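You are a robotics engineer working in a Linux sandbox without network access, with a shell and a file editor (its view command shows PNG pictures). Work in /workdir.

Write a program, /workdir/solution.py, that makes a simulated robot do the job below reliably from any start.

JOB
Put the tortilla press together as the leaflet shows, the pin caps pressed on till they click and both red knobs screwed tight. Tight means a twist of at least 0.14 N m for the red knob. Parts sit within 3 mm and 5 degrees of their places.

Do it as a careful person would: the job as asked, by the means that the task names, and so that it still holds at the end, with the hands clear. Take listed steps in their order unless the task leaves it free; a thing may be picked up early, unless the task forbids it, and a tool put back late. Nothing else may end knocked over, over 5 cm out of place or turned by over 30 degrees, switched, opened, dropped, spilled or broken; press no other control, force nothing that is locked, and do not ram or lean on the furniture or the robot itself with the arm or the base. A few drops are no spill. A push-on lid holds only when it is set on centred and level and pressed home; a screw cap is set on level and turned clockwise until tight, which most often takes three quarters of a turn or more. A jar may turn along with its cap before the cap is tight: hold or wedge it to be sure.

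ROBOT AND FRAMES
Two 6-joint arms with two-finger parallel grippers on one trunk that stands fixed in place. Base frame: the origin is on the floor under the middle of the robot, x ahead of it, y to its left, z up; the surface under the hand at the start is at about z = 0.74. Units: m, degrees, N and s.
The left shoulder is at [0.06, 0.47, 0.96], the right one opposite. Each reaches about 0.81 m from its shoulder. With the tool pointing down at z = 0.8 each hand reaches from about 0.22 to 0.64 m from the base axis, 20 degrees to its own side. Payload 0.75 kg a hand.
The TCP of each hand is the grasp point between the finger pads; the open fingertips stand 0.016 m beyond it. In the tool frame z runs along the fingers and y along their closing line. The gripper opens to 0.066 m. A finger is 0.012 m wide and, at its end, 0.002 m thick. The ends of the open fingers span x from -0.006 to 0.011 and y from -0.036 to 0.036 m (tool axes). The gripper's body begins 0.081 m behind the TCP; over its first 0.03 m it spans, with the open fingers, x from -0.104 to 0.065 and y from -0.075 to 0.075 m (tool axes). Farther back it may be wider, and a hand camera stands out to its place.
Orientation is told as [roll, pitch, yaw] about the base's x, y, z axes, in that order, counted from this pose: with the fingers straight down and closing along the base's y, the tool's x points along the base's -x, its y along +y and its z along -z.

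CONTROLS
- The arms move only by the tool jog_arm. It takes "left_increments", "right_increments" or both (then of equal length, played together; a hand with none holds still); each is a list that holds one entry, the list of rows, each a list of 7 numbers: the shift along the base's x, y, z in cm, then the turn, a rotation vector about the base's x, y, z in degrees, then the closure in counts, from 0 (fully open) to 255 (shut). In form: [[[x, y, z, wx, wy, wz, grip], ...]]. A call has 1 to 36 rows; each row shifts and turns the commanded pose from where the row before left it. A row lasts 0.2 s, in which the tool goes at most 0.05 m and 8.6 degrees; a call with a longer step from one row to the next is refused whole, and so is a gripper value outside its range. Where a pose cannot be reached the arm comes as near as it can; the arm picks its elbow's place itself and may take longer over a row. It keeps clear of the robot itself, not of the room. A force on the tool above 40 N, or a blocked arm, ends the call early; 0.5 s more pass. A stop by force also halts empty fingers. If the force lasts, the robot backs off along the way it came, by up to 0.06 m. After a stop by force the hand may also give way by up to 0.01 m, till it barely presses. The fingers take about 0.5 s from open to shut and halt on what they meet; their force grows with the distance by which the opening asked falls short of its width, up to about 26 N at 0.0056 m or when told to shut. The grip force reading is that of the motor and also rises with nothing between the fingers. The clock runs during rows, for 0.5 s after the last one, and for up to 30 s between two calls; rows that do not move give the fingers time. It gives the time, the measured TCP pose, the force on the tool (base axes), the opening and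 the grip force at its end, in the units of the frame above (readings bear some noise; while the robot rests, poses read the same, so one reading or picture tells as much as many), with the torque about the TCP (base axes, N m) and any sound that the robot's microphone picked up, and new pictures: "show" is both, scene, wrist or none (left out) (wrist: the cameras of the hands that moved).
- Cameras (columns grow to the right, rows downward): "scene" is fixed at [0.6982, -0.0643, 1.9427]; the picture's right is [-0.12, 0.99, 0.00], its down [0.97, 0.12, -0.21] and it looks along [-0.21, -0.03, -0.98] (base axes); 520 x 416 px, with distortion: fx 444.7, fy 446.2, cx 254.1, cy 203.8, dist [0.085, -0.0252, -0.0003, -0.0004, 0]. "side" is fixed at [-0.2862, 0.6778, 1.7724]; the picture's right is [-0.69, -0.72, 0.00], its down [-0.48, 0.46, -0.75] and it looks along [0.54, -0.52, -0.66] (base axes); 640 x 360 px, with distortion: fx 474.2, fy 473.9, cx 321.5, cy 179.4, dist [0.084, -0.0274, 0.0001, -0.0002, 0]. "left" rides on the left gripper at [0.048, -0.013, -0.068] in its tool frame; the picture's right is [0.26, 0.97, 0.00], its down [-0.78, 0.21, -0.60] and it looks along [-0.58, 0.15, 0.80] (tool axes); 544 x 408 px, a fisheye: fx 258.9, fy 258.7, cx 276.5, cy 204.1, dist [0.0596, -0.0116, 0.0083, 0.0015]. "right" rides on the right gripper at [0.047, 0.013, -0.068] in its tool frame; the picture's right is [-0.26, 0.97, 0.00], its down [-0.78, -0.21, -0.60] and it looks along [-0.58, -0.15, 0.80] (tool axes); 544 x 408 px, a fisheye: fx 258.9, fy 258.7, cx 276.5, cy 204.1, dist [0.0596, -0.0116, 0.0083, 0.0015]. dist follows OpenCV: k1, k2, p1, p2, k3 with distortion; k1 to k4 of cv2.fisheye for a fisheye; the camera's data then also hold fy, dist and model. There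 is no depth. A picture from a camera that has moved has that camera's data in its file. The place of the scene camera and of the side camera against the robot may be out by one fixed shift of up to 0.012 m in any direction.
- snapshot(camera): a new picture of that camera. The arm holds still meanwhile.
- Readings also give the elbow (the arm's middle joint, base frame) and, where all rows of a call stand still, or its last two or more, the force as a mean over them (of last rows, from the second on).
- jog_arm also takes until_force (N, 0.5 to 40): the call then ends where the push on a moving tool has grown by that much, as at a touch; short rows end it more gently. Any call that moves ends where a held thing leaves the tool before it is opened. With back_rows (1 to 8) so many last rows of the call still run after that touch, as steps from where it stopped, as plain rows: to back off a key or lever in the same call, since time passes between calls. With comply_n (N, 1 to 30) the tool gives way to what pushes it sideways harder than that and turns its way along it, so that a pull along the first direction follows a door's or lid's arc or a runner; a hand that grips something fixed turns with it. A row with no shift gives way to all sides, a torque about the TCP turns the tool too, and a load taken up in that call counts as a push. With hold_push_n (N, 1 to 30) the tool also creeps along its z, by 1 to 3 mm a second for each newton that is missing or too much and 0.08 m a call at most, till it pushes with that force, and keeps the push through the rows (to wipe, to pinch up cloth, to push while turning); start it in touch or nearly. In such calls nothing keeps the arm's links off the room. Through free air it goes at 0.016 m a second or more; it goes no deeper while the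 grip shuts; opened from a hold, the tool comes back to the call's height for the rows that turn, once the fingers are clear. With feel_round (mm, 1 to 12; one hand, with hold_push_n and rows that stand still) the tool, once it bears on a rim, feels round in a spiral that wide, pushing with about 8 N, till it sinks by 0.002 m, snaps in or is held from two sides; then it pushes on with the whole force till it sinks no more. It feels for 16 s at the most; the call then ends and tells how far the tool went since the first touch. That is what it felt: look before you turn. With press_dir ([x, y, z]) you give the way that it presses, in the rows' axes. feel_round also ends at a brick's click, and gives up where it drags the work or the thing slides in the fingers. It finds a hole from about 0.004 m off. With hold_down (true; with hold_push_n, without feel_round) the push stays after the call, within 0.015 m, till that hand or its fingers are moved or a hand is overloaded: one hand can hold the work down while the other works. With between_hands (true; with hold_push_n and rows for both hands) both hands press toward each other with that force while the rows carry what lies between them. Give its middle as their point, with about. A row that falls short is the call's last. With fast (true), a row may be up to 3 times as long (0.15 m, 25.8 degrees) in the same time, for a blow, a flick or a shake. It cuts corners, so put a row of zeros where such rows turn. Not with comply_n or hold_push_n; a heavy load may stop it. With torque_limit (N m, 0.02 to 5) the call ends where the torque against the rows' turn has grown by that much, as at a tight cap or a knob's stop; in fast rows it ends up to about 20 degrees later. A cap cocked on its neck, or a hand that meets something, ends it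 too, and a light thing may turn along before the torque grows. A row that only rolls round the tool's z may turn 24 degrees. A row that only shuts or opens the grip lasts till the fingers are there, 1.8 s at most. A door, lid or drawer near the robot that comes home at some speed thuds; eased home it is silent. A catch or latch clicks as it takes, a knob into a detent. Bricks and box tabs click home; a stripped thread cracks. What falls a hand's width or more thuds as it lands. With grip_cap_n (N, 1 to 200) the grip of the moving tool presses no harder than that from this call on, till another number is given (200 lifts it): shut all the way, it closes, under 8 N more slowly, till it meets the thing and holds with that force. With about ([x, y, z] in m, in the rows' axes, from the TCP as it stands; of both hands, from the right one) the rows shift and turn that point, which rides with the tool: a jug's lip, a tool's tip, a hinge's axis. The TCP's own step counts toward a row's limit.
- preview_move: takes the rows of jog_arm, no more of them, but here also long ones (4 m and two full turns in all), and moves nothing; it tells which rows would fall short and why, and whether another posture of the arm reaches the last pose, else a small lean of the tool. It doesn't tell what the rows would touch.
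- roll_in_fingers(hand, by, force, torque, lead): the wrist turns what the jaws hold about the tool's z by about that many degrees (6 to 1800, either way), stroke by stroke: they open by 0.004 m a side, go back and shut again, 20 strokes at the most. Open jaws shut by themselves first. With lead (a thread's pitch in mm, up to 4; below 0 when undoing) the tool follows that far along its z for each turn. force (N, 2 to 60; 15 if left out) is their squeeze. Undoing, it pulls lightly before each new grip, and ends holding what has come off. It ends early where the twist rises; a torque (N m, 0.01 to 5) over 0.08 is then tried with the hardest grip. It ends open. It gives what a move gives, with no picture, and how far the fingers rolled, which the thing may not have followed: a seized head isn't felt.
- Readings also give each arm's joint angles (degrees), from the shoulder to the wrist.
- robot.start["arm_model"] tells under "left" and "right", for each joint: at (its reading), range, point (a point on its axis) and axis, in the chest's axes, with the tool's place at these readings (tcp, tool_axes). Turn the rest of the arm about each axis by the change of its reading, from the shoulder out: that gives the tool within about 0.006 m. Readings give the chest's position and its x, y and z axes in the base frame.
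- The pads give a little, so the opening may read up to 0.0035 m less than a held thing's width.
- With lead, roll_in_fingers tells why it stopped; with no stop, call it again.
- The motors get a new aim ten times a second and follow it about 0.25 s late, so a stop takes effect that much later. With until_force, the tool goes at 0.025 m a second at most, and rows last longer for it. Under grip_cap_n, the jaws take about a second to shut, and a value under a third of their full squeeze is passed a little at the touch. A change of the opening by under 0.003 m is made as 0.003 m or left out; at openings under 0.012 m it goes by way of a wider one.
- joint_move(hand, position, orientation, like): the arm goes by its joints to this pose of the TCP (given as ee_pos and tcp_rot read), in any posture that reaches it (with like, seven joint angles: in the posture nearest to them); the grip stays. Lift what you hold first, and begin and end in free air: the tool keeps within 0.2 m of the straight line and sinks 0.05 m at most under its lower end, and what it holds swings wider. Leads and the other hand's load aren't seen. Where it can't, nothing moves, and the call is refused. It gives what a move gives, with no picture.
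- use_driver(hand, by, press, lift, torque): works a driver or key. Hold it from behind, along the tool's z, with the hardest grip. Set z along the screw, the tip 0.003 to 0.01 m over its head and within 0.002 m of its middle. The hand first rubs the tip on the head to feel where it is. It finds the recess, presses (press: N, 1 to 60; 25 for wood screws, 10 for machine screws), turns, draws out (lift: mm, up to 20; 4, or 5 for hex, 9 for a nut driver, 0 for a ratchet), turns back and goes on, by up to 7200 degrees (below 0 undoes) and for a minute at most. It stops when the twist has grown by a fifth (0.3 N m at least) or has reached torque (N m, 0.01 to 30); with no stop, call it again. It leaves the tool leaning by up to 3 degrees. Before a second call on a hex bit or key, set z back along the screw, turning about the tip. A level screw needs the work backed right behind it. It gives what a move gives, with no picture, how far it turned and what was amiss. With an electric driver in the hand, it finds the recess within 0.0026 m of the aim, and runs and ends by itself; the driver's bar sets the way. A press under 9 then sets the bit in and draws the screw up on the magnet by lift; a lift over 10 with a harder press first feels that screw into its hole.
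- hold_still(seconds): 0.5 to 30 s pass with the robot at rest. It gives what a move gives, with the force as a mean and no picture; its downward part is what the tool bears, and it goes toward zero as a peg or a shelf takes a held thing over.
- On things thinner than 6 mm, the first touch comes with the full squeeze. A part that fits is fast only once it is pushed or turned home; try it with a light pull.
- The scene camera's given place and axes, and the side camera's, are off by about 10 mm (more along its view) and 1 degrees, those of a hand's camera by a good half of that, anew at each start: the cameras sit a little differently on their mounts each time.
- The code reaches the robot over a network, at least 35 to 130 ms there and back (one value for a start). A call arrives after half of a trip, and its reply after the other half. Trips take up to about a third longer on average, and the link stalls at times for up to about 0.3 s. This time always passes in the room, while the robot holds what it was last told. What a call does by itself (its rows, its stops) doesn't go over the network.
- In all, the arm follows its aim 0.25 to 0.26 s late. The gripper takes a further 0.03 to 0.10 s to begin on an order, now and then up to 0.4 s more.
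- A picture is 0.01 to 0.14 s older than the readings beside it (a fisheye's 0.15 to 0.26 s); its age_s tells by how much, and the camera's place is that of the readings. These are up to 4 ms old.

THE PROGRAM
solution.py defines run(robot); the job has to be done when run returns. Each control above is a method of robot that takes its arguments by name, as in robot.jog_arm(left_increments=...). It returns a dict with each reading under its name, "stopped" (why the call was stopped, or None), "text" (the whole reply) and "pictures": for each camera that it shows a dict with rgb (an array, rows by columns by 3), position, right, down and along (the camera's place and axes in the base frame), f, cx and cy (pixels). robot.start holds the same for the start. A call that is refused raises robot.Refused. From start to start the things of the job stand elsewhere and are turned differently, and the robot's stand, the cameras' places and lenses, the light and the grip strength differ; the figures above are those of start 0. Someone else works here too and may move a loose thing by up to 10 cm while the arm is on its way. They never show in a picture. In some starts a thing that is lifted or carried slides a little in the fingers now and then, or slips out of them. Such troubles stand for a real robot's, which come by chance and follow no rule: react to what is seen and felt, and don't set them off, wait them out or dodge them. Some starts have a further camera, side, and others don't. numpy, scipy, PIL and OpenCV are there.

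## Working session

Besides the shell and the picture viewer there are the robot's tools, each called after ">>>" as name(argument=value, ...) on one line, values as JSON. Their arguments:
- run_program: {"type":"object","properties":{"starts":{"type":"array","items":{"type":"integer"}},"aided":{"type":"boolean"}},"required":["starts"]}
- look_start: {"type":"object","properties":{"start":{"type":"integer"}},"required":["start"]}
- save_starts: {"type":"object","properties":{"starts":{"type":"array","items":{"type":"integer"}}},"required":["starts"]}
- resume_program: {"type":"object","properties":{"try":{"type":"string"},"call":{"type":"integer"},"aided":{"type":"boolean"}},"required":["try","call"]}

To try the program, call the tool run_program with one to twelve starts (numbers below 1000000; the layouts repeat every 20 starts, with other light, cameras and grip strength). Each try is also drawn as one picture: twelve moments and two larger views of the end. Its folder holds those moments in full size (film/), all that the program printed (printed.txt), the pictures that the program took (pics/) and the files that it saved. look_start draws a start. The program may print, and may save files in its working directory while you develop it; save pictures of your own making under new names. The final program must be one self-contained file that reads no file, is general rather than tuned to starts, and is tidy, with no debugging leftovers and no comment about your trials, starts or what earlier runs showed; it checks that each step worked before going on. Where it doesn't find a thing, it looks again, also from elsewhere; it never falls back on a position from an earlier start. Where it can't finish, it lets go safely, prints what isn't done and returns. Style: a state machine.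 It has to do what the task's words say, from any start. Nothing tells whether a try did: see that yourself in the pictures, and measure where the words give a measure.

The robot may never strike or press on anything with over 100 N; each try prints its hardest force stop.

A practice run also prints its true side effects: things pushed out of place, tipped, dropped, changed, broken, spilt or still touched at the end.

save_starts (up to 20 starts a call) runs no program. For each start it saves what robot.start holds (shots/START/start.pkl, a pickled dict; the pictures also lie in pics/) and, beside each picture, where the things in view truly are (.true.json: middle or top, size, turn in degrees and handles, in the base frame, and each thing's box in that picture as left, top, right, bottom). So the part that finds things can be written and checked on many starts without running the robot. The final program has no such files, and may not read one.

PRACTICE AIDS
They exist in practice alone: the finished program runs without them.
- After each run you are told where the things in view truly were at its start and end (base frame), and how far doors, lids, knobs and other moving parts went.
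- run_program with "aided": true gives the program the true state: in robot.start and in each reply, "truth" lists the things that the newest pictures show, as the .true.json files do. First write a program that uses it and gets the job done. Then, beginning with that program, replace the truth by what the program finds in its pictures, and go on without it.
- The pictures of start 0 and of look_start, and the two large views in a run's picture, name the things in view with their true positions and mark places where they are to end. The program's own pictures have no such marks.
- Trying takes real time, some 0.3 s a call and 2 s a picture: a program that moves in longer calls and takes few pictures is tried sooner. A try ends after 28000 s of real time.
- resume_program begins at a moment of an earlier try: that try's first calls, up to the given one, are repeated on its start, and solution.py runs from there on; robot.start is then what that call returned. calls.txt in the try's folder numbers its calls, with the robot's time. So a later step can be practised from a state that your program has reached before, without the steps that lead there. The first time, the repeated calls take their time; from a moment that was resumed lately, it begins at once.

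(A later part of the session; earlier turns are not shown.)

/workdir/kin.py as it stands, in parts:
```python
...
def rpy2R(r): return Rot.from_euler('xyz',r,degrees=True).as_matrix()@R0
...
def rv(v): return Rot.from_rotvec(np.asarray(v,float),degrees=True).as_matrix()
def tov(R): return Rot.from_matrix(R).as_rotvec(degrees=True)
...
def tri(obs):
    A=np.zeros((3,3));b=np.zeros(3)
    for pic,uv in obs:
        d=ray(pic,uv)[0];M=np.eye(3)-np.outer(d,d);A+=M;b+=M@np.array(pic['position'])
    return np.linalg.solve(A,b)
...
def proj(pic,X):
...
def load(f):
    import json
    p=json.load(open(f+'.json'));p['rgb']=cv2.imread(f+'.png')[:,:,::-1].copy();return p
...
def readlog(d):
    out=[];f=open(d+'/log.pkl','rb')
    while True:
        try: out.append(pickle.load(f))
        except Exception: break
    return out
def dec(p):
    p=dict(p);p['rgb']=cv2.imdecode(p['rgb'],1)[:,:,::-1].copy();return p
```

```bash
cd /workdir
cat > vis0.py <<'EOF'
from kin import *
from scipy.spatial import ConvexHull
def prism(poly,lo,hi,axis=2):
    poly=np.array(poly,float)
    return np.vstack([np.insert(poly,axis,h,axis=1) for h in(lo,hi)])
class Shape:
    def __init__(s,pieces,step=3.0):
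        s.planes=[];E=[];s.verts=[np.array(v)/1000 for v in pieces]
        for v in s.verts:
            h=ConvexHull(v);eq=h.equations;s.planes.append(eq[np.unique(eq.round(5),axis=0,return_index=True)[1]])
            for i,nb in enumerate(h.neighbors):
                for k,j in enumerate(nb):
                    if j>i and eq[i,:3]@eq[j,:3]<0.9999:
                        a,b=v[np.delete(h.simplices[i],k)];l=np.linalg.norm(b-a);n=max(1,int(round(l*1000/step)))
                        for t in (np.arange(n)+0.5)/n:E.append(np.r_[a+t*(b-a),(b-a)/l,eq[i,:3],eq[j,:3]])
        m=max(map(len,s.planes));s.eq=np.array([np.vstack([p,np.repeat(p[:1],m-len(p),0)]) for p in s.planes])
        E=np.array(E);P,T,A,B=E[:,:3],E[:,3:6],E[:,6:9],E[:,9:]
        keep=np.ones(len(P),bool)
        for n1,n2 in((A,B),(B,A)):
            o=n2-n1*np.sum(n1*n2,1,keepdims=True);o/=np.linalg.norm(o,axis=1,keepdims=True)
            keep&=~s.inside(P+2e-4*o-2e-5*n1)&~s.inside(P+2e-4*n1-2e-5*o)
        s.P,s.T,s.A,s.B=P[keep],T[keep],A[keep],B[keep]
    def inside(s,P):
        return ((s.eq[:,:,:3]@P.T+s.eq[:,:,3:]).max(1)<0).any(0)
    def hit(s,o,D):
        num=-(s.eq[:,:,:3]@o+s.eq[:,:,3])[:,:,None];den=s.eq[:,:,:3]@D.T
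        t=num/np.where(np.abs(den)<1e-12,1e-12,den)
        a=np.where(den<0,t,-np.inf).max(1);b=np.where(den>=0,t,np.inf).min(1)
        return np.where((a<b)&(a>0),a,np.inf).min(0)
def base_shape(c=9,sy=27,sw=6.8,sd=36,fw=3.5,fl=7,lw=11,lh=12,lfw=2,L=130,W=90,H=32,step=3):
    P=[]
    for z0,z1,w,f in((0,lh,lw,lfw),(lh,H,sw,fw)):
        x=L-sd;P.append(prism([(-x,-W),(x,-W),(x,W),(-x,W)],z0,z1))
        for sx in(1,-1):
            a=sy-w;P.append(prism([(sx*x,a),(sx*(L-fl),a),(sx*L,a-f),(sx*x,-a),(sx*(L-fl),-a),(sx*L,f-a)],z0,z1))
            for s in(1,-1):
                a=sy+w;P.append(prism([(sx*x,s*a),(sx*(L-fl),s*a),(sx*L,s*(a+f)),(sx*L,s*(W-c)),(sx*(L-c),s*W),(sx*x,s*W)],z0,z1))
    return Shape(P,step)
def pose(x,y,z,yaw):
    T=np.eye(4);T[:3,:3]=rv([0,0,yaw]);T[:3,3]=x,y,z;return T
def visible(pic,sh,T):
    o=T[:3,:3].T@(np.array(pic['position'])-T[:3,3]);D=sh.P-o
    a,b=np.sum(D*sh.A,1)<0,np.sum(D*sh.B,1)<0
    out=sh.A+sh.B;out/=np.linalg.norm(out,axis=1,keepdims=True)
    vis=(a|b)&(sh.hit(o,D+2e-4*out)>0.999)
    side=np.cross(sh.T,D);side/=np.linalg.norm(side,axis=1,keepdims=True);side*=np.sign(np.sum(side*out,1))[:,None]
    sil=vis&(a!=b);free=np.zeros_like(sil)
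    free[sil]=np.isinf(sh.hit(o,D[sil]+side[sil]*1.5e-3))&np.isinf(sh.hit(o,D[sil]+side[sil]*3e-4))
    return vis,free,side
def sample(img,uv):
    return cv2.remap(img,uv[...,0].astype(np.float32),uv[...,1].astype(np.float32),cv2.INTER_LINEAR,borderMode=cv2.BORDER_CONSTANT)
def step(T,d):
    U=T.copy();U[:3,:3]=cv2.Rodrigues(d[3:])[0]@T[:3,:3];U[:3,3]+=d[:3];return U
def fit(pic,sh,T,chan,valid,ranges=(30,20,12,6,3,3),crease=True,prior=(0.03,0.1)):
    T0=T.copy();tot=np.zeros(6);gray=pic['rgb'].astype(np.float32).mean(2)
    for r in ranges:
        vis,free,side=visible(pic,sh,T)
        use=free|(vis&crease&(r<=3))
        X=sh.P[use]@T[:3,:3].T+T[:3,3];uv=proj(pic,X)
        t=proj(pic,X+1e-4*sh.T[use]@T[:3,:3].T)-uv;n=np.c_[-t[:,1],t[:,0]];n/=np.linalg.norm(n,axis=1,keepdims=True)+1e-12
        n*=np.sign(np.sum(n*(proj(pic,X+1e-4*side[use]@T[:3,:3].T)-uv),1))[:,None]
        k=np.arange(-r-2,r+2.01,0.5);G=uv[:,None]+k[None,:,None]*n[:,None]
        f=free[use];a=sample(chan,G);b=sample(gray,G);ok=sample(valid,G)>0.99
        g=np.where(f[:,None],a[:,:-4]-a[:,4:],np.abs(b[:,:-4]-b[:,4:]))*(ok[:,:-4]&ok[:,4:]);kk=k[2:-2]
        i=np.clip(np.argmax(g*np.exp(-0.5*(kk/(r*1.2))**2),1),1,len(kk)-2);j=np.arange(len(i))
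        y0,y1,y2=g[j,i-1],g[j,i],g[j,i+1]
        off=kk[i]+0.25*np.clip((y0-y2)/np.minimum(y0-2*y1+y2,-1e-6),-2,2)
        w0=np.clip((y1-3)/6,0,1)*(y0>0)*(y2>0)*np.where(f,1,0.4)*ok[:,len(k)//2]
        tgt=uv+off[:,None]*n
        for it in range(4):
            X=sh.P[use]@T[:3,:3].T+T[:3,3];u=proj(pic,X);res=np.sum((tgt-u)*n,1)
            Jp=np.stack([np.sum((proj(pic,X+1e-5*e)-u)*n,1)/1e-5 for e in np.eye(3)],1)
            J=np.c_[Jp,np.cross(X-T[:3,3],Jp)];c=max(0.5,r/(2+it*1.5));w=w0/(1+(res/c)**2)**2
            Pm=np.diag(np.repeat(1/np.array(prior)**2,3))*c*c*4;H=J.T@(w[:,None]*J)
            d=np.linalg.solve(H+Pm,J.T@(w*res)-Pm@tot);tot+=d;T=step(T,d)
    return T,dict(res=res,w=w,w0=w0,uv=u,tgt=tgt,H=H,P=sh.P[use],free=f,n=n,Jp=Jp,side=side[use])
def draw(pic,infos,sc=2):
    im=cv2.resize((255*(pic['rgb'][:,:,::-1]/255.)**0.7).astype(np.uint8),None,fx=sc,fy=sc,interpolation=cv2.INTER_CUBIC)
    for f in infos:
        for u,w,w0 in zip(f['uv'],f['w'],f['w0']):
            c=(0,255,0) if w>0.4*w0 and w0>0 else (0,0,255) if w0>0 else (255,0,0)
            cv2.circle(im,(int((u[0]+0.5)*sc),int((u[1]+0.5)*sc)),1 if sc>2 else 0,c,-1)
    return im
def chans(pic):
    I=cv2.GaussianBlur(pic['rgb'].astype(np.float32),(0,0),0.7)
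    dark=((I.max(2)<55)&(I[...,0]<I[...,1]*1.35+3)).astype(np.uint8)
    dark=cv2.dilate(cv2.morphologyEx(dark,cv2.MORPH_OPEN,np.ones((5,5))),np.ones((7,7)))
    return I[...,0]-I[...,1],(1-dark).astype(np.float32)
EOF
cat > t1.py <<'EOF'
from vis0 import *
import json,sys
np.set_printoptions(precision=2,suppress=True,linewidth=200)
sh=base_shape();lay=json.load(open('layouts.json'));out=[];ims=[]
for st in(1,9,18):
    L=readlog(f'runs/006_start{st}');b=[o for o in L[0][2]['truth'] if o['name']=='press base'][0] if isinstance(L[0][2]['truth'],list) else None
    if b is None: b=[o for o in lay[str(st)] if o['name']=='press base'][0]
    T0=pose(*b['centre'][:2],0.74,b['yaw'])
    for k,l in enumerate(L[1:],1):
        for c,p in l[2]['pictures'].items():
            p=dec(p);ch,va=chans(p)
            T,f=fit(p,sh,T0,ch,va,crease=False)
            good=(np.abs(f['res'])<0.7)&(f['w0']>0.3)
            out.append(dict(st=st,k=k,side=c,T=T,T0=T0,pic=p,f=f,d=l[2],note=l[3],q=good.sum()/max(1,(f['w0']>0.3).sum()),n=good.sum()))
pickle.dump(out,open('/tmp/cal.pkl','wb'))
print(np.array([o['q'] for o in out]))
sel=[out[i] for i in(0,12,25,45,70,100)]
ims=[draw(o['pic'],[o['f']])[:600,200:900] for o in sel]
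cv2.imwrite('v/a.png',np.vstack([np.hstack(ims[:3]),np.hstack(ims[3:])]))
EOF
time python3 t1.py
```

```text
[0.96 0.94 0.95 0.83 0.71 0.8  0.93 0.96 0.93 0.8  0.89 0.76 0.76 0.76 0.79 0.8  0.75 0.89 0.81 0.77 0.78 0.95 0.85 0.77 0.98 0.98 0.98 0.83 0.77 0.84 0.54 0.54 0.77 0.76 0.95 0.77 0.86 0.86 0.84
 0.6  0.91 0.92 0.81 0.77 0.8  0.67 0.85 0.91 0.78 0.8  0.77 0.87 0.79 0.66 0.85 0.87 0.86 0.98 0.81 0.58 0.94 0.93 0.94 0.9  0.98 0.77 0.94 0.94 0.93 0.57 0.86 0.98 0.95 0.94 0.94 0.81 0.7  0.88
 0.61 0.59 0.59 0.72 0.79 0.96 0.92 0.95 0.94 0.88 0.89 0.8  0.68 0.71 0.74 0.97 0.95 0.93 0.61 0.54 0.62 0.95 0.9  0.99 0.68 0.9  0.91 0.98 0.64 0.65]
real	0m5.128s
user	0m4.814s
sys	0m0.429s
```

View /workdir/v/a.png

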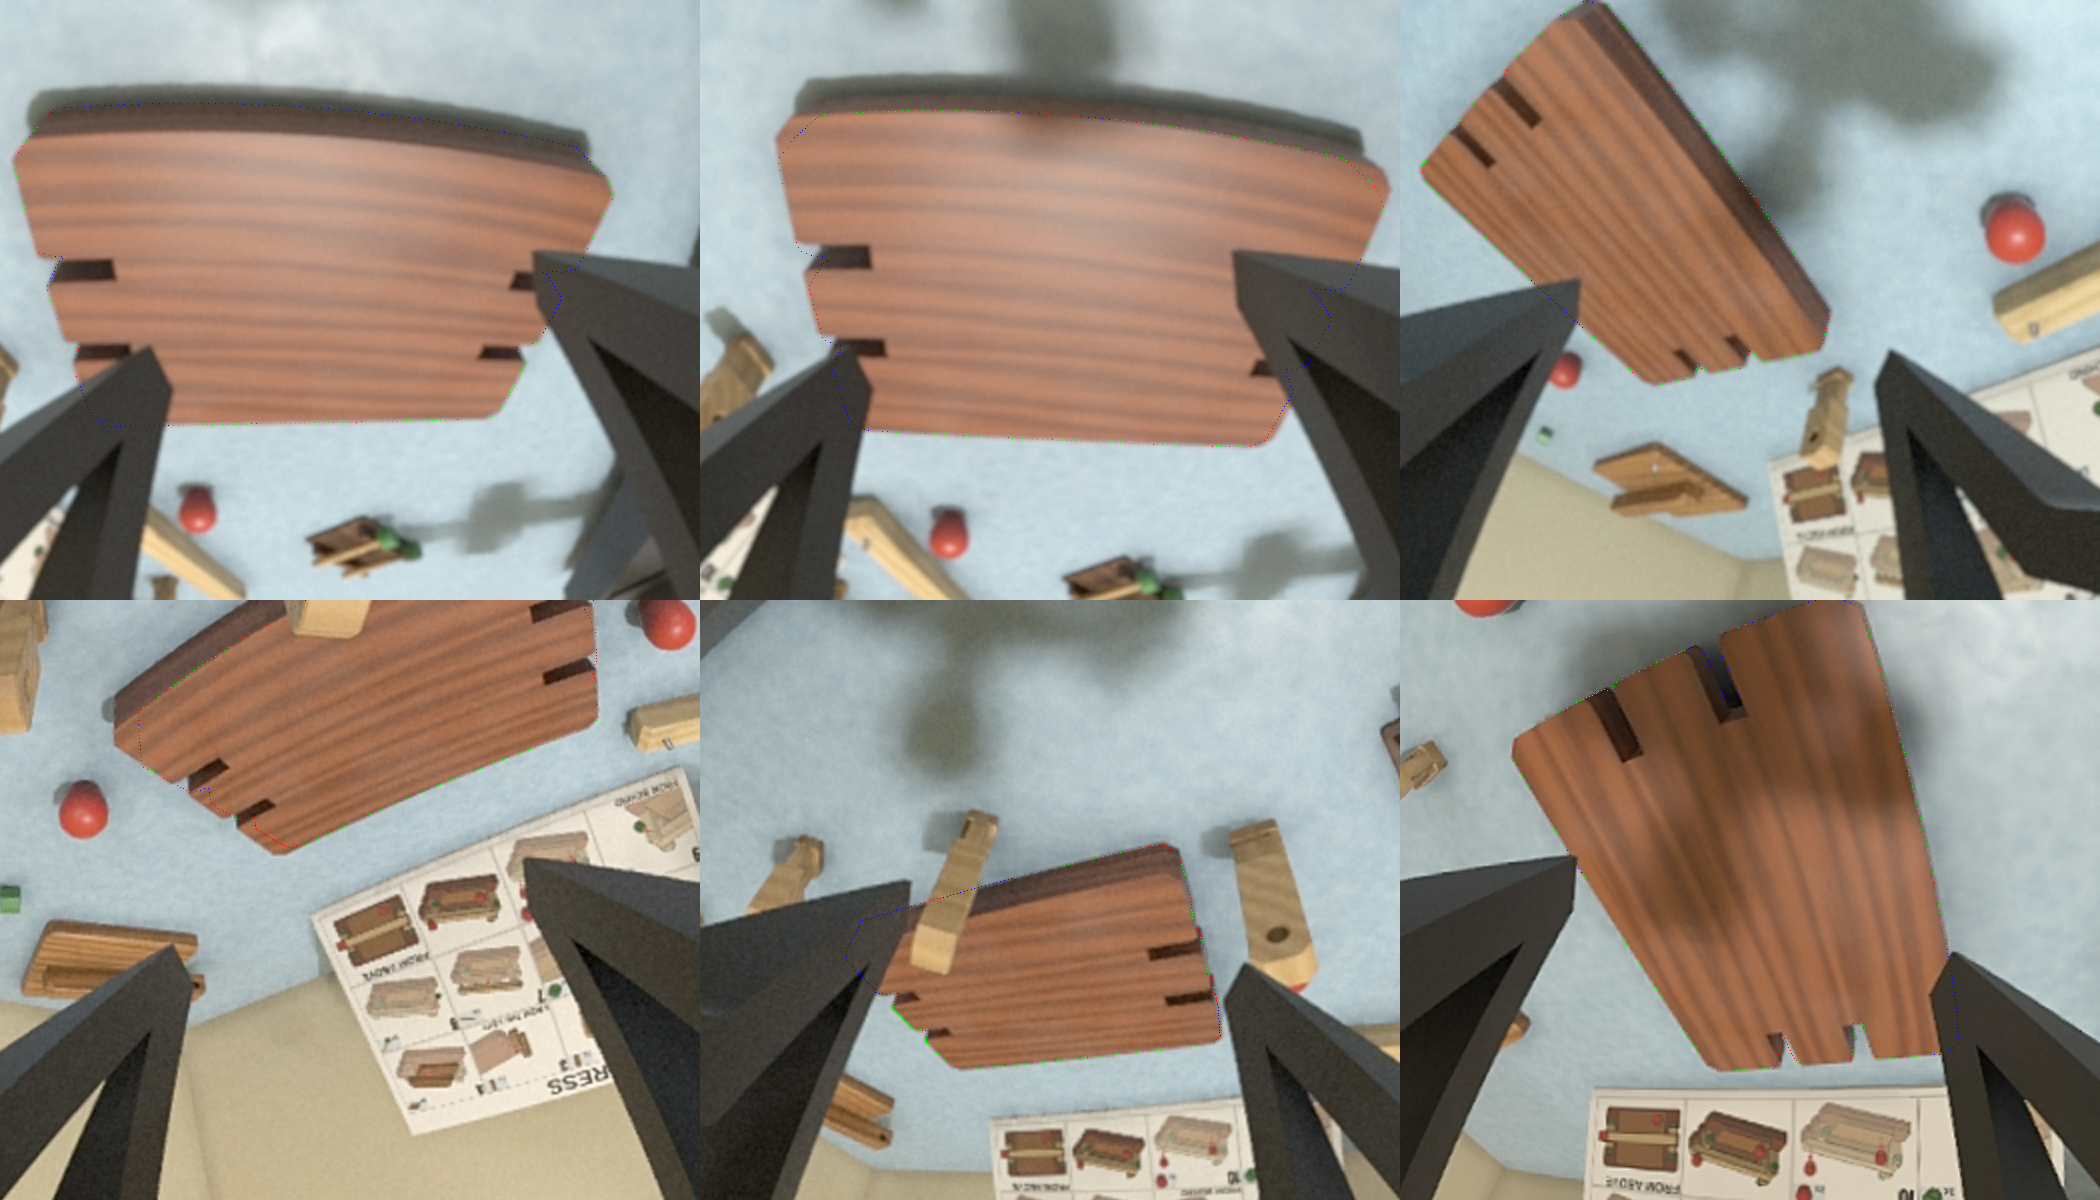

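```bash
cd /workdir; cat > t2.py <<'EOF'
from vis0 import *
out=pickle.load(open('/tmp/cal.pkl','rb'))
pics=[out[12]['pic'],out[45]['pic'],out[70]['pic'],load('runs/004_start20/pics/109_left')]
rows=[]
for p in pics:
    I=cv2.GaussianBlur(p['rgb'].astype(np.float32),(0,0),0.8);Lg=np.log(I+6)
    a=Lg[...,0]-Lg[...,1];b=Lg[...,1]-Lg[...,2]
    m=(a<0.03)&(b<0.05)&(I[...,1]>70);a0,b0=np.median(a[m]),np.median(b[m]);print(a0,b0,np.median(I[m],0))
    cm=lambda x:cv2.applyColorMap(np.clip(x*255,0,255).astype(np.uint8),cv2.COLORMAP_TURBO)
    rows.append(np.hstack([p['rgb'][:,:,::-1],cm((a-a0+0.1)/1.0),cm((b-b0+0.1)/1.0)]))
cv2.imwrite('v/a.png',cv2.resize(np.vstack(rows),None,fx=0.85,fy=0.85,interpolation=cv2.INTER_AREA))
EOF
python3 t2.py
```

```text
-0.119997025 -0.030965805 [172.05885 194.03415 199.77031]
-0.11341262 -0.02640462 [151.6044  169.83357 173.66673]
-0.12070751 -0.02342844 [148.05635 166.7997  170.59758]
-0.09202385 0.0033800602 [115.111496 127.134094 126.97186 ]
```

View /workdir/v/a.png

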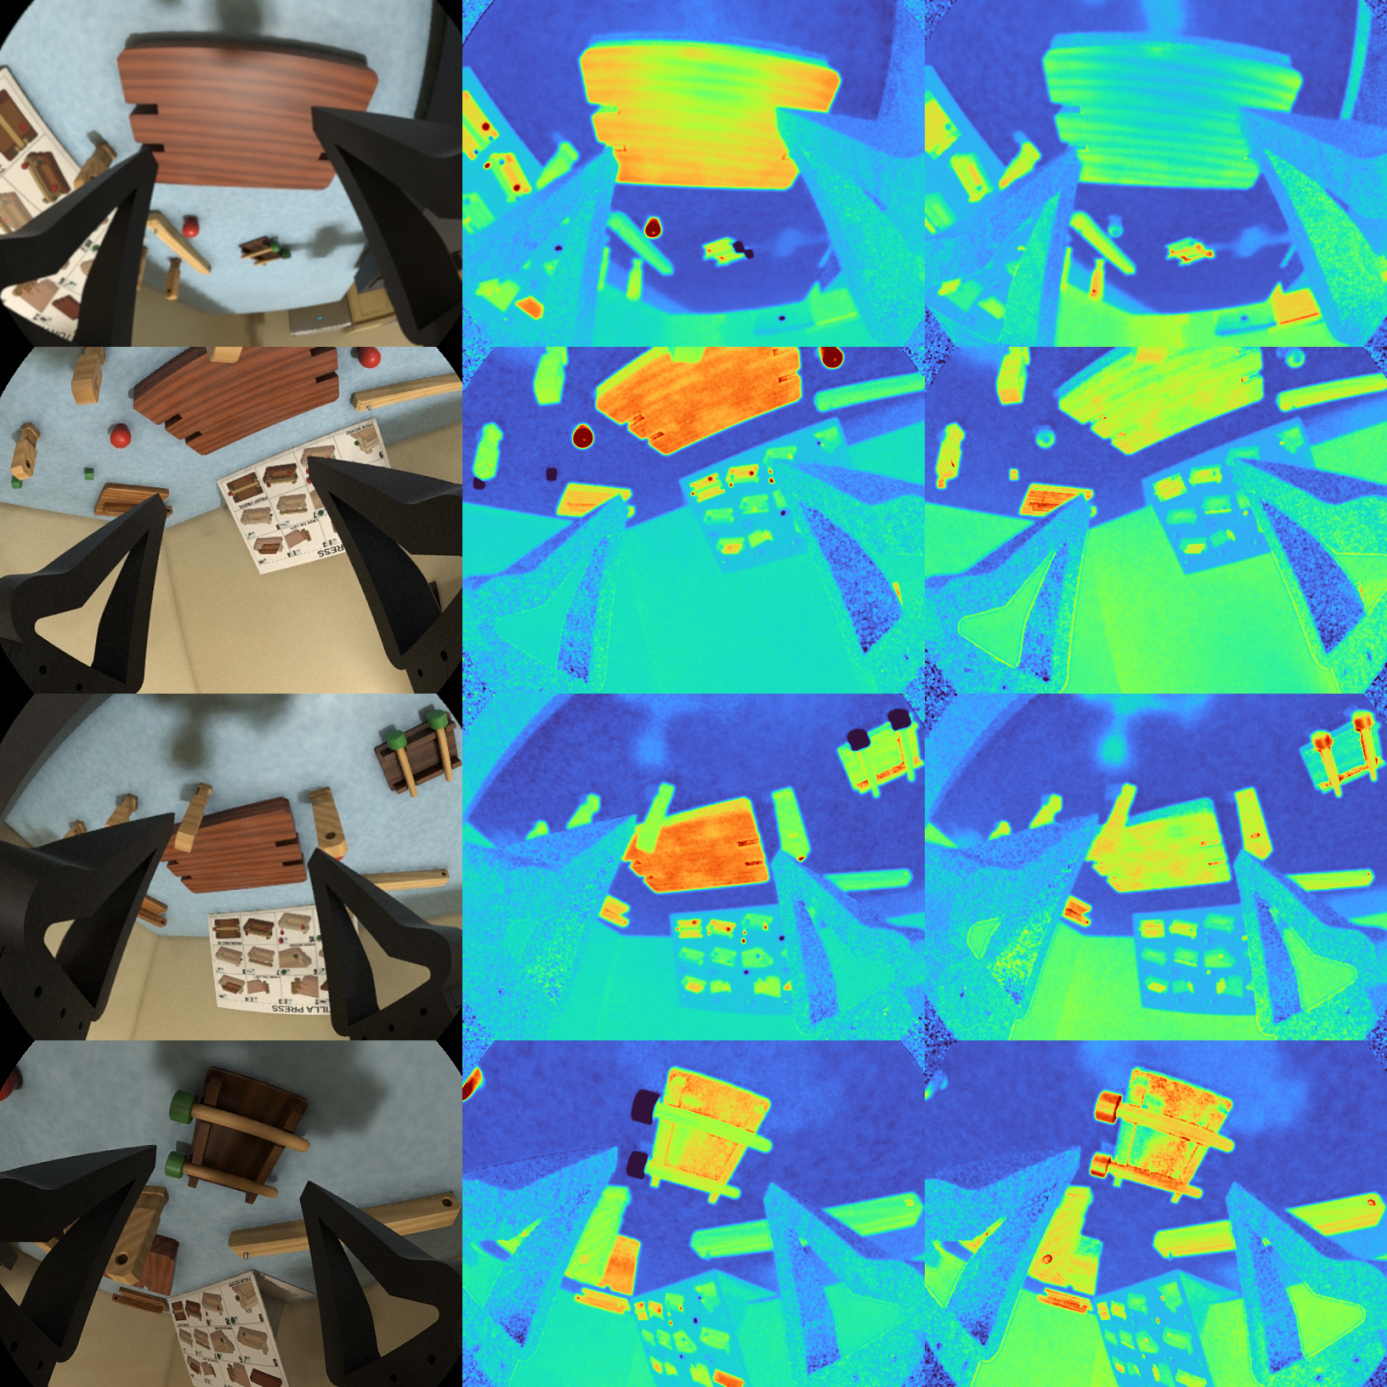

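```bash
cd /workdir
python3 - <<'EOF'
s=open('vis0.py').read()
a=s.index('def fit(');b=s.index('def draw(')
s=s[:a]+'''def fit(pic,sh,T,chan,valid,ranges=(30,20,12,6,3,2,2),crease=True,prior=(0.03,0.1),lim=(0.1,0.4),sign=1):
    T0=T.copy();tot=np.zeros(6);I=cv2.GaussianBlur(pic['rgb'].astype(np.float32),(0,0),0.6);chan=np.clip(chan*sign,*lim)
    for r in ranges:
        vis,free,side=visible(pic,sh,T)
        use=free|(vis&crease&(r<=2))
        X=sh.P[use]@T[:3,:3].T+T[:3,3];uv=proj(pic,X)
        t=proj(pic,X+1e-4*sh.T[use]@T[:3,:3].T)-uv;tl=np.linalg.norm(t,axis=1,keepdims=True)+1e-12;t/=tl;n=np.c_[-t[:,1],t[:,0]]
        n*=np.sign(np.sum(n*(proj(pic,X+1e-4*side[use]@T[:3,:3].T)-uv),1))[:,None]
        h=3 if r>2 else 2;k=np.arange(-r-h/2,r+h/2+.01,0.5);G=uv[:,None]+k[None,:,None]*n[:,None]
        f=free[use];ok=sample(valid,G)>0.99
        if r>2: a=sample(chan,G);g=(a[:,:-2*h]-a[:,2*h:])*60
        else: b=(sample(I,G)+sample(I,G+t[:,None])+sample(I,G-t[:,None]))/3;g=np.linalg.norm(b[:,:-2*h]-b[:,2*h:],axis=2)
        g=g*(ok[:,:-2*h]&ok[:,2*h:]);kk=k[h:-h]
        i0=np.argmax(g*np.exp(-0.5*(kk/(r*1.2))**2),1);j=np.arange(len(i0));i=np.clip(i0,1,len(kk)-2)
        for _ in range(2): i=np.clip(i+(g[j,i+1]>g[j,i])*1-(g[j,i-1]>g[j,i]),1,len(kk)-2)
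        y0,y1,y2=g[j,i-1],g[j,i],g[j,i+1]
        off=kk[i]+0.25*np.clip((y0-y2)/np.minimum(y0-2*y1+y2,-1e-6),-2,2)
        w0=np.clip((y1-4)/8,0,1)*(y0>0)*(y2>0)*(y1>=np.maximum(y0,y2))*np.where(f,1,0.6)*ok[:,len(k)//2]*np.clip(tl[:,0]*10,0,1)
        tgt=uv+off[:,None]*n
        for it in range(4):
            X=sh.P[use]@T[:3,:3].T+T[:3,3];u=proj(pic,X);res=np.sum((tgt-u)*n,1)
            Jp=np.stack([np.sum((proj(pic,X+1e-5*e)-u)*n,1)/1e-5 for e in np.eye(3)],1)
            J=np.c_[Jp,np.cross(X-T[:3,3],Jp)];c=max(0.8,r/(1+it*1.0));w=w0/(1+(res/c)**2)**2
            Pm=np.diag(np.repeat(1/np.array(prior)**2,3))*c*c*4;H=J.T@(w[:,None]*J)
            d=np.linalg.solve(H+Pm,J.T@(w*res)-Pm@tot);tot+=d;T=step(T,d)
    return T,dict(res=res,w=w,w0=w0,uv=u,tgt=tgt,H=H,P=sh.P[use],A=sh.A[use],B=sh.B[use],J=J,free=f,n=n,Jp=Jp@T[:3,:3],side=side[use])
def dims(fits,sym=(1,1,0),sd=1.5):
    keys={};rows=[]
    for f in fits:
        M=[]
        for P,A,B,Jp in zip(f['P'],f['A'],f['B'],f['Jp']):
            Mi=np.linalg.pinv(np.array([A,B]));r=[]
            for k,N in enumerate((A,B)):
                sg=np.where(np.array(sym)>0,np.sign(P+1e-9),1)
                key=tuple((N*sg).round(2)+0.0)+(round(float(N@P*1000),1),)
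                r.append((keys.setdefault(key,len(keys)),Jp@Mi[:,k]/1000))
            M.append(r)
        rows.append(M)
    n=len(keys);H=np.zeros((n,n));g=np.zeros(n);cnt=np.zeros(n)
    for f,M in zip(fits,rows):
        D=np.zeros((len(M),n))
        for i,r in enumerate(M):
            for k,v in r:D[i,k]+=v;cnt[k]+=f['w'][i]
        J=f['J'];w=f['w'];Q=np.linalg.solve(J.T@(w[:,None]*J)+1e-3*np.eye(6),(J*w[:,None]).T)
        D=D-J@(Q@D);e=f['res']-J@(Q@f['res']);H+=D.T@(w[:,None]*D);g+=D.T@(w*e)
    C=np.linalg.inv(H+np.eye(n)*2/sd**2);x=C@g
    for k,i in sorted(keys.items()):
        if cnt[i]>4:print('n',*['%.2f'%v for v in k[:3]],'d %.1f -> %.2f'%(k[3],k[3]+x[i]),'+-%.2f'%np.sqrt(2*C[i,i]),'cnt %d'%cnt[i])
'''+s[b:]
a=s.index('def chans(')
s=s[:a]+'''def chans(pic):
    I=cv2.GaussianBlur(pic['rgb'].astype(np.float32),(0,0),0.8);Lg=np.log(I+6)
    a=Lg[...,0]-Lg[...,1];b=Lg[...,1]-Lg[...,2];m=(a<0.0)&(b<0.08)&(I[...,1]>70);a=a-np.median(a[m])
    dark=((I.max(2)<0.42*np.median(I[...,1][m]))&(a<0.3)&(a>-0.05)).astype(np.uint8)
    dark=cv2.morphologyEx(cv2.morphologyEx(dark,cv2.MORPH_CLOSE,np.ones((3,3))),cv2.MORPH_OPEN,np.ones((5,5)))
    n,lab=cv2.connectedComponents(dark);keep=np.unique(lab[-30:]);dark=np.isin(lab,keep[keep>0]).astype(np.uint8)
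    return a,(1-cv2.dilate(dark,np.ones((7,7)))).astype(np.float32)
'''
open('vis0.py','w').write(s)
s=open('t1.py').read()
s=s.replace(",crease=False","").replace("sel=[","dims([o['f'] for o in out if o['q']>0.7])\nsel=[")
open('t1.py','w').write(s)
EOF
time python3 t1.py
```

```text
[0.83 0.85 0.82 0.74 0.79 0.87 0.79 0.73 0.75 0.82 0.97 0.88 0.81 0.84 0.79 0.82 0.8  0.76 0.9  0.89 0.87 0.88 0.85 0.83 0.83 0.84 0.82 0.93 0.83 0.88 0.87 0.84 0.83 0.85 0.84 0.76 0.73 0.75 0.75
 0.9  0.82 0.77 0.84 0.88 0.89 0.88 0.82 0.76 0.81 0.83 0.83 0.65 0.88 0.83 0.83 0.83 0.82 0.95 0.75 0.82 0.83 0.81 0.8  0.81 0.92 0.91 0.82 0.82 0.8  0.87 0.89 0.82 0.86 0.86 0.86 0.82 0.89 0.76
 0.92 0.92 0.91 0.83 0.78 0.87 0.82 0.87 0.86 0.85 0.84 0.75 0.79 0.81 0.8  0.93 0.79 0.86 0.74 0.73 0.66 0.77 0.8  0.88 0.79 0.78 0.79 0.98 0.77 0.75]
n 0.00 -1.00 0.00 d -38.0 -> -37.15 +-0.31 cnt 41
n 0.00 -1.00 0.00 d -33.8 -> -32.89 +-0.21 cnt 554
n 0.00 0.00 -1.00 d -12.0 -> -11.91 +-0.88 cnt 429
n 0.00 0.00 -1.00 d 0.0 -> -0.29 +-0.87 cnt 4044
n 0.00 0.00 1.00 d 32.0 -> 31.74 +-0.87 cnt 13961
n 0.00 1.00 0.00 d 16.0 -> 15.92 +-0.17 cnt 95
n 0.00 1.00 0.00 d 20.2 -> 19.84 +-0.13 cnt 1386
n 0.00 1.00 0.00 d 90.0 -> 89.84 +-0.52 cnt 10794
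n 0.27 -0.96 0.00 d -2.7 -> -1.88 +-0.25 cnt 83
n 0.27 0.96 0.00 d 49.2 -> 49.07 +-0.31 cnt 165
n 0.45 -0.89 0.00 d 24.8 -> 25.67 +-0.19 cnt 349
n 0.45 0.89 0.00 d 73.1 -> 73.20 +-0.43 cnt 877
n 0.71 0.71 0.00 d 149.2 -> 149.50 +-0.86 cnt 1172
n 1.00 0.00 0.00 d 94.0 -> 94.50 +-0.55 cnt 441
n 1.00 0.00 0.00 d 130.0 -> 129.88 +-0.75 cnt 5370
real	0m8.555s
user	0m8.314s
sys	0m0.432s
```

```bash
cd /workdir; sed -i 's/def base_shape(c=9,sy=27,sw=6.8,sd=36,fw=3.5,fl=7,lw=11,lh=12,lfw=2,/def base_shape(c=8.5,sy=26.5,sw=6.5,sd=35.3,fw=3,fl=6,lw=10.6,lh=12,lfw=2,/' vis0.py; python3 t1.py >/dev/null; cat > t3.py <<'EOF'
from vis0 import *
np.set_printoptions(precision=1,suppress=True,linewidth=200)
out=pickle.load(open('/tmp/cal.pkl','rb'))
def camT(p):
    T=np.eye(4);T[:3,:3]=Rot.from_matrix(np.array([p['right'],p['down'],p['along']]).T).as_matrix();T[:3,3]=p['position'];return T
for o in out:
    if o['st']==9: continue
    W=o['T0']@np.linalg.inv(o['T']);d=o['d'];s=o['side'];p=np.array(d[s+'_ee_pos']);R=rpy2R(d[s+'_tcp_rot'])
    sd=np.sqrt(np.diag(np.linalg.inv(o['f']['H']/0.25/4)))
    print(o['st'],s[0],o['k'],'q',np.array(d[s+'_joint angles'])[[0,1,3,4,5,6]].round(),'dTCP',(W[:3,:3]@p+W[:3,3]-p)*1000,'rot',tov(W[:3,:3]),'tool',R.T@tov(W[:3,:3]),'sd %.1f'%np.degrees(sd[3:]).max())
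EOF
python3 t3.py
```

```text
1 r 3 q [ 36.  19.  94.  19.  63. -68.] dTCP [-0.4  8.9 -4.6] rot [-0.1  0.3 -1.8] tool [ 0.2 -0.1  1.8] sd 0.2
1 r 6 q [ 36.  20.  94.  19.  63. -68.] dTCP [-0.2  8.9 -4.7] rot [-0.1  0.3 -1.7] tool [ 0.2 -0.1  1.7] sd 0.2
1 r 9 q [ 35.  20.  94.  19.  62. -68.] dTCP [-0.5  9.  -4.4] rot [-0.1  0.3 -1.8] tool [ 0.2 -0.1  1.8] sd 0.2
1 r 11 q [59. 12. 95.  1. 68. 55.] dTCP [ 7.3  2.6 -3.6] rot [ 1.   0.4 -1.7] tool [-0.9  0.2  1.8] sd 0.2
1 r 13 q [ 35.  35.  55.   3.  92. -87.] dTCP [-5.9  5.8 -6.1] rot [ 0.1 -0.9 -2.2] tool [0.9 0.3 2.1] sd 0.4
1 r 15 q [ 68.  13.  99. -25.  52.  37.] dTCP [ 4.7  7.8 -0.5] rot [ 1.8  0.6 -1.2] tool [-1.  -0.5  1.9] sd 0.2
1 r 17 q [ 37.  28.  74.  14.  69. -82.] dTCP [-3.8  8.8 -3.2] rot [ 0.  -0.1 -2.1] tool [0.7 0.3 2. ] sd 0.2
1 r 20 q [ 37.  28.  73.  15.  69. -83.] dTCP [-4.1  8.7 -2.9] rot [ 0.  -0.2 -2.1] tool [0.7 0.4 2. ] sd 0.2
1 r 23 q [ 37.  29.  73.  15.  69. -83.] dTCP [-4.2  8.5 -3.3] rot [-0.  -0.2 -2.1] tool [0.7 0.3 2. ] sd 0.2
1 r 25 q [ 26.  29.  75.  18.  82. -86.] dTCP [-3.3  8.3 -6.4] rot [-0.3 -0.1 -1.8] tool [0.5 0.1 1.8] sd 0.3
1 r 27 q [ 43. -35. 149.  23.  37. -35.] dTCP [ 4.1  7.5 -0.5] rot [ 0.8  0.8 -1.4] tool [-0.1 -0.4  1.7] sd 0.2
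1 r 29 q [ 49.  -5. 120.  12.  42.  -6.] dTCP [ 4.9  7.8 -2.5] rot [ 1.   0.5 -1.5] tool [-0.4 -0.7  1.7] sd 0.2
1 r 31 q [ 42.  22.  87.   6.  64. -53.] dTCP [-0.8  8.9 -4.9] rot [ 0.2 -0.2 -2. ] tool [ 0.5 -0.2  1.9] sd 0.2
1 r 34 q [ 42.  22.  86.   6.  64. -53.] dTCP [-0.9  9.  -4.8] rot [ 0.2 -0.2 -2. ] tool [ 0.5 -0.1  1.9] sd 0.2
1 r 37 q [ 42.  24.  86.   6.  64. -52.] dTCP [-0.6  8.9 -5. ] rot [ 0.2 -0.2 -1.9] tool [ 0.4 -0.2  1.9] sd 0.2
1 r 39 q [ 71.   6. 108. -24.  46.  54.] dTCP [-1.7 11.6  0.4] rot [ 1.   0.1 -1.1] tool [-0.4 -0.4  1.4] sd 0.2
1 r 41 q [ 81.   1. 119. -41.  52.  84.] dTCP [-8.1 12.6  1.3] rot [ 1.1 -0.  -1.6] tool [ 0.  -0.3  1.9] sd 0.2
1 r 43 q [49. 33. 58. -2. 87.  7.] dTCP [ 4.8  5.9 -5.4] rot [ 0.8 -0.2 -1.9] tool [-0.4 -0.6  2. ] sd 0.3
1 l 46 q [ 38.  -3. 114.  14.  43. -33.] dTCP [-4.3  9.7  8.8] rot [ 3.5 -4.7 -5.6] tool [-2.5  0.8  7.7] sd 0.2
1 l 49 q [ 38.  -2. 114.  14.  43. -33.] dTCP [-7.1  9.8  8.6] rot [ 3.4 -4.9 -5.4] tool [-2.8  0.7  7.5] sd 0.3
1 l 52 q [ 39.  -2. 114.  14.  43. -32.] dTCP [-6.   9.7  8.5] rot [ 3.4 -4.8 -5.5] tool [-2.7  0.6  7.6] sd 0.2
1 l 54 q [ 86.  35.  57. -23.  95.  71.] dTCP [-13.3  -4.7  12.6] rot [ 1.8 -3.3 -4.8] tool [-0.9 -3.9  4.6] sd 0.3
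1 l 56 q [60. 33. 64. -4. 67. -9.] dTCP [-3.6  3.9 10.5] rot [ 2.3 -4.9 -5.2] tool [-3.8 -0.2  6.5] sd 0.3
1 l 58 q [ 86.  37.  54. -26.  90. 100.] dTCP [-15.2  -7.5  11.7] rot [ 2.3 -3.4 -4.7] tool [ 0.8 -3.6  5. ] sd 0.3
1 l 60 q [ 33.  18.  92.  27.  57. -38.] dTCP [-3.1 11.   4.5] rot [ 3.  -4.6 -5.4] tool [-2.8  1.7  7. ] sd 0.2
1 l 63 q [ 33.  18.  91.  27.  57. -38.] dTCP [-3.  11.   4.3] rot [ 3.  -4.6 -5.4] tool [-2.8  1.7  7. ] sd 0.2
1 l 66 q [ 33.  19.  91.  27.  57. -38.] dTCP [-2.7 10.9  4.5] rot [ 2.9 -4.6 -5.5] tool [-2.9  1.6  7. ] sd 0.2
1 l 68 q [ 50.  27.  84.  19.  54. -32.] dTCP [ 2.5 18.8  4.6] rot [-0.4 -4.5 -5.6] tool [-1.9 -0.7  6.9] sd 0.2
1 l 70 q [ 69.  -8. 132. -11.  29.  19.] dTCP [-8.8  5.4  9.5] rot [ 1.8 -5.1 -6.5] tool [-1.7 -1.2  8.2] sd 0.2
1 l 72 q [ 57.  31.  62.  -5.  91. -22.] dTCP [ 2.8  2.6 12.7] rot [ 1.4 -3.2 -5.4] tool [-3.9  0.5  5.1] sd 0.4
1 l 74 q [ 49.  44.  46.  -2.  90. -76.] dTCP [ 6.8 -1.1 12.2] rot [ 1.8 -3.1 -5.2] tool [-1.6  3.2  5.2] sd 0.3
1 l 77 q [ 49.  45.  46.  -2.  90. -77.] dTCP [ 7.  -1.3 12. ] rot [ 1.7 -3.  -5.3] tool [-1.6  3.2  5.2] sd 0.3
1 l 80 q [ 49.  46.  46.  -2.  90. -77.] dTCP [ 6.5 -1.2 11.7] rot [ 1.7 -3.1 -5.3] tool [-1.7  3.2  5.2] sd 0.3
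1 l 82 q [ 52.  26.  84.  12.  51. -38.] dTCP [-0.7  6.5  7.7] rot [ 1.9 -4.9 -5.8] tool [-2.7  1.1  7.3] sd 0.2
1 l 84 q [ 83.  34.  65. -27.  84.  84.] dTCP [-14.3  -6.1  11.7] rot [ 2.4 -3.4 -5.2] tool [-0.1 -3.9  5.4] sd 0.2
1 l 86 q [ 69.  33.  57.  -6.  83. -18.] dTCP [-0.   1.7 13. ] rot [ 1.4 -4.3 -5.1] tool [-3.9  0.4  5.5] sd 0.3
18 r 3 q [ 53.  43.  58. -22.  74.  76.] dTCP [-12.2   1.8   9. ] rot [-0.6 -1.7  0.9] tool [-0.3 -1.8 -0.8] sd 0.2
18 r 6 q [ 53.  43.  57. -22.  74.  76.] dTCP [-11.9   1.8   9.1] rot [-0.5 -1.7  0.9] tool [-0.4 -1.8 -0.8] sd 0.2
18 r 9 q [ 53.  45.  57. -22.  74.  77.] dTCP [-11.9   1.5   9.1] rot [-0.4 -1.7  0.9] tool [-0.5 -1.8 -0.7] sd 0.2
18 r 11 q [50. 36. 56. -0. 81. 68.] dTCP [-9.2 -1.6  9.5] rot [-0.7 -1.8  0.3] tool [ 0.1 -1.9 -0.6] sd 0.3
18 r 13 q [ 34.  -5. 125.  33.  29. -48.] dTCP [ -3.2 -12.3   4.7] rot [-1.2 -1.8  0.4] tool [ 1.5  0.1 -1.7] sd 0.2
18 r 15 q [ 42.  36.  53.   4.  96. -28.] dTCP [ 6.3  5.8 20.4] rot [-4.2 -2.   0.6] tool [ 3.3  3.3 -0.1] sd 0.4
18 r 17 q [  19.   18.   86.   19.   67. -102.] dTCP [ 7.3 -6.5  9.4] rot [-1.4 -1.6  0.3] tool [ 0.7  1.8 -0.9] sd 0.3
18 r 20 q [  19.   17.   86.   19.   67. -102.] dTCP [ 6.9 -6.5  9.5] rot [-1.3 -1.6  0.2] tool [ 0.7  1.8 -0.9] sd 0.3
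18 r 23 q [  19.   18.   86.   19.   67. -102.] dTCP [ 7.1 -6.3  9.3] rot [-1.3 -1.7  0.3] tool [ 0.8  1.8 -0.9] sd 0.3
18 r 25 q [ 50.  10. 100. -10.  53.  55.] dTCP [-10.5  -4.1   8.4] rot [-0.5 -1.8  1. ] tool [ 0.2 -1.6 -1.3] sd 0.3
18 r 27 q [ 46.  20.  92.   6.  42. -12.] dTCP [-2.8 -9.6  8. ] rot [-0.7 -1.9  0.7] tool [ 1.4 -0.6 -1.5] sd 0.2
18 r 29 q [ 39.  37.  55.  15.  82. -17.] dTCP [ 2.8 -9.1  7.7] rot [-1.1 -1.7  0.2] tool [ 2.  -0.  -0.5] sd 0.2
18 r 31 q [ 57.  20.  91. -23.  47.  42.] dTCP [-10.1  -4.9   7.7] rot [-0.4 -1.8  1. ] tool [ 0.6 -1.5 -1.4] sd 0.2
18 r 34 q [ 57.  18.  91. -23.  47.  42.] dTCP [-10.   -4.5   7.1] rot [-0.4 -2.   0.9] tool [ 0.7 -1.6 -1.4] sd 0.3
18 r 37 q [ 57.  20.  91. -23.  47.  42.] dTCP [-9.7 -4.4  8.2] rot [-0.5 -1.8  1. ] tool [ 0.6 -1.4 -1.5] sd 0.2
18 r 39 q [ 37.  22.  77.  10.  76. -44.] dTCP [ 4.8 -8.1  7.7] rot [-0.8 -2.   0.3] tool [ 2.1  0.4 -0.7] sd 0.3
18 r 41 q [48. 17. 94. -0. 40. 12.] dTCP [-6.3 -8.5  7.3] rot [-0.7 -1.8  0.8] tool [ 1.1 -0.9 -1.6] sd 0.2
18 r 43 q [40. 46. 49.  9. 84. 28.] dTCP [-4.1 -5.8  8.8] rot [-1.2 -1.8  0.2] tool [ 1.5 -1.5 -0.3] sd 0.2
18 l 46 q [ 56.  18. 101.   8.  32.   6.] dTCP [ 4.9 -5.7 -1.7] rot [-1.  -0.2 -1.1] tool [ 1.1 -0.6  0.8] sd 0.2
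18 l 49 q [ 56.  18. 101.   8.  32.   6.] dTCP [ 5.  -5.6 -1.6] rot [-1.1 -0.1 -1.2] tool [ 1.2 -0.6  0.8] sd 0.2
18 l 52 q [ 56.  19. 100.   7.  32.   7.] dTCP [ 4.8 -5.9 -1.6] rot [-0.9 -0.2 -1.1] tool [ 1.  -0.6  0.8] sd 0.2
18 l 54 q [ 22.  55.  34.  35.  86. -98.] dTCP [-4.5 -5.9 -3. ] rot [ 0.3  0.4 -1. ] tool [ 1.  -0.1  0.6] sd 0.2
18 l 56 q [ 71.  44.  46. -20.  85.  43.] dTCP [ 6.1 -1.1 -1.5] rot [-1.  -0.6 -0.6] tool [ 0.7 -1.1  0.2] sd 0.2
18 l 58 q [ 33.  39.  57.  15.  71. -32.] dTCP [ 2.7 -5.3 -4. ] rot [-0.5  0.1 -0.8] tool [ 0.5 -0.4  0.7] sd 0.2
18 l 60 q [ 70.  28.  82. -34.  58.  89.] dTCP [ 7.5 -0.1  0.5] rot [-0.8 -1.1 -0.8] tool [ 1.2 -1.   0.3] sd 0.2
18 l 63 q [ 70.  28.  81. -34.  58.  89.] dTCP [ 7.4 -0.3  0.5] rot [-0.7 -1.2 -0.7] tool [ 1.1 -1.   0.3] sd 0.2
18 l 66 q [ 70.  30.  81. -34.  58.  89.] dTCP [8.4 0.8 0.3] rot [-1.  -0.9 -0.8] tool [ 1.4 -0.8  0.2] sd 0.2
18 l 68 q [ 75.  20.  95. -44.  50.  87.] dTCP [ 8.  -1.8  1.7] rot [-1.  -0.9 -0.9] tool [ 1.3 -1.   0.3] sd 0.2
18 l 70 q [49. 38. 58.  5. 71. 17.] dTCP [ 5.2 -2.3 -3.7] rot [-0.9 -0.5 -0.6] tool [ 0.7 -0.8  0.6] sd 0.2
18 l 72 q [ 50.   2. 116.   6.  36.  12.] dTCP [ 6.2 -3.3 -1.8] rot [-0.9 -0.4 -1. ] tool [ 0.9 -0.6  0.9] sd 0.2
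18 l 74 q [ 62.  29.  78. -11.  49.  27.] dTCP [ 5.1 -4.  -2.1] rot [-1.1 -0.6 -0.9] tool [ 0.8 -1.1  0.6] sd 0.2
18 l 77 q [ 62.  29.  77. -11.  49.  27.] dTCP [ 5.4 -4.1 -1.9] rot [-1.1 -0.6 -0.9] tool [ 0.8 -1.1  0.6] sd 0.2
18 l 80 q [ 62.  31.  77. -11.  49.  27.] dTCP [ 5.3 -3.9 -2.2] rot [-1.2 -0.5 -0.9] tool [ 0.9 -1.1  0.6] sd 0.2
18 l 82 q [ 33.   8. 102.  23.  54. -61.] dTCP [ 2.  -5.5 -3.1] rot [-0.5  0.4 -1.2] tool [ 0.9 -0.5  0.9] sd 0.2
18 l 84 q [ 66.  47.  44. -26.  88.  61.] dTCP [ 6.9  1.2 -0.8] rot [-0.8 -0.9 -0.6] tool [ 0.9 -1.1  0.1] sd 0.2
18 l 86 q [ 68.  29.  79. -32.  64.  71.] dTCP [ 7.3  0.1 -0.5] rot [-1.1 -1.1 -0.8] tool [ 1.1 -1.3  0.1] sd 0.2
```

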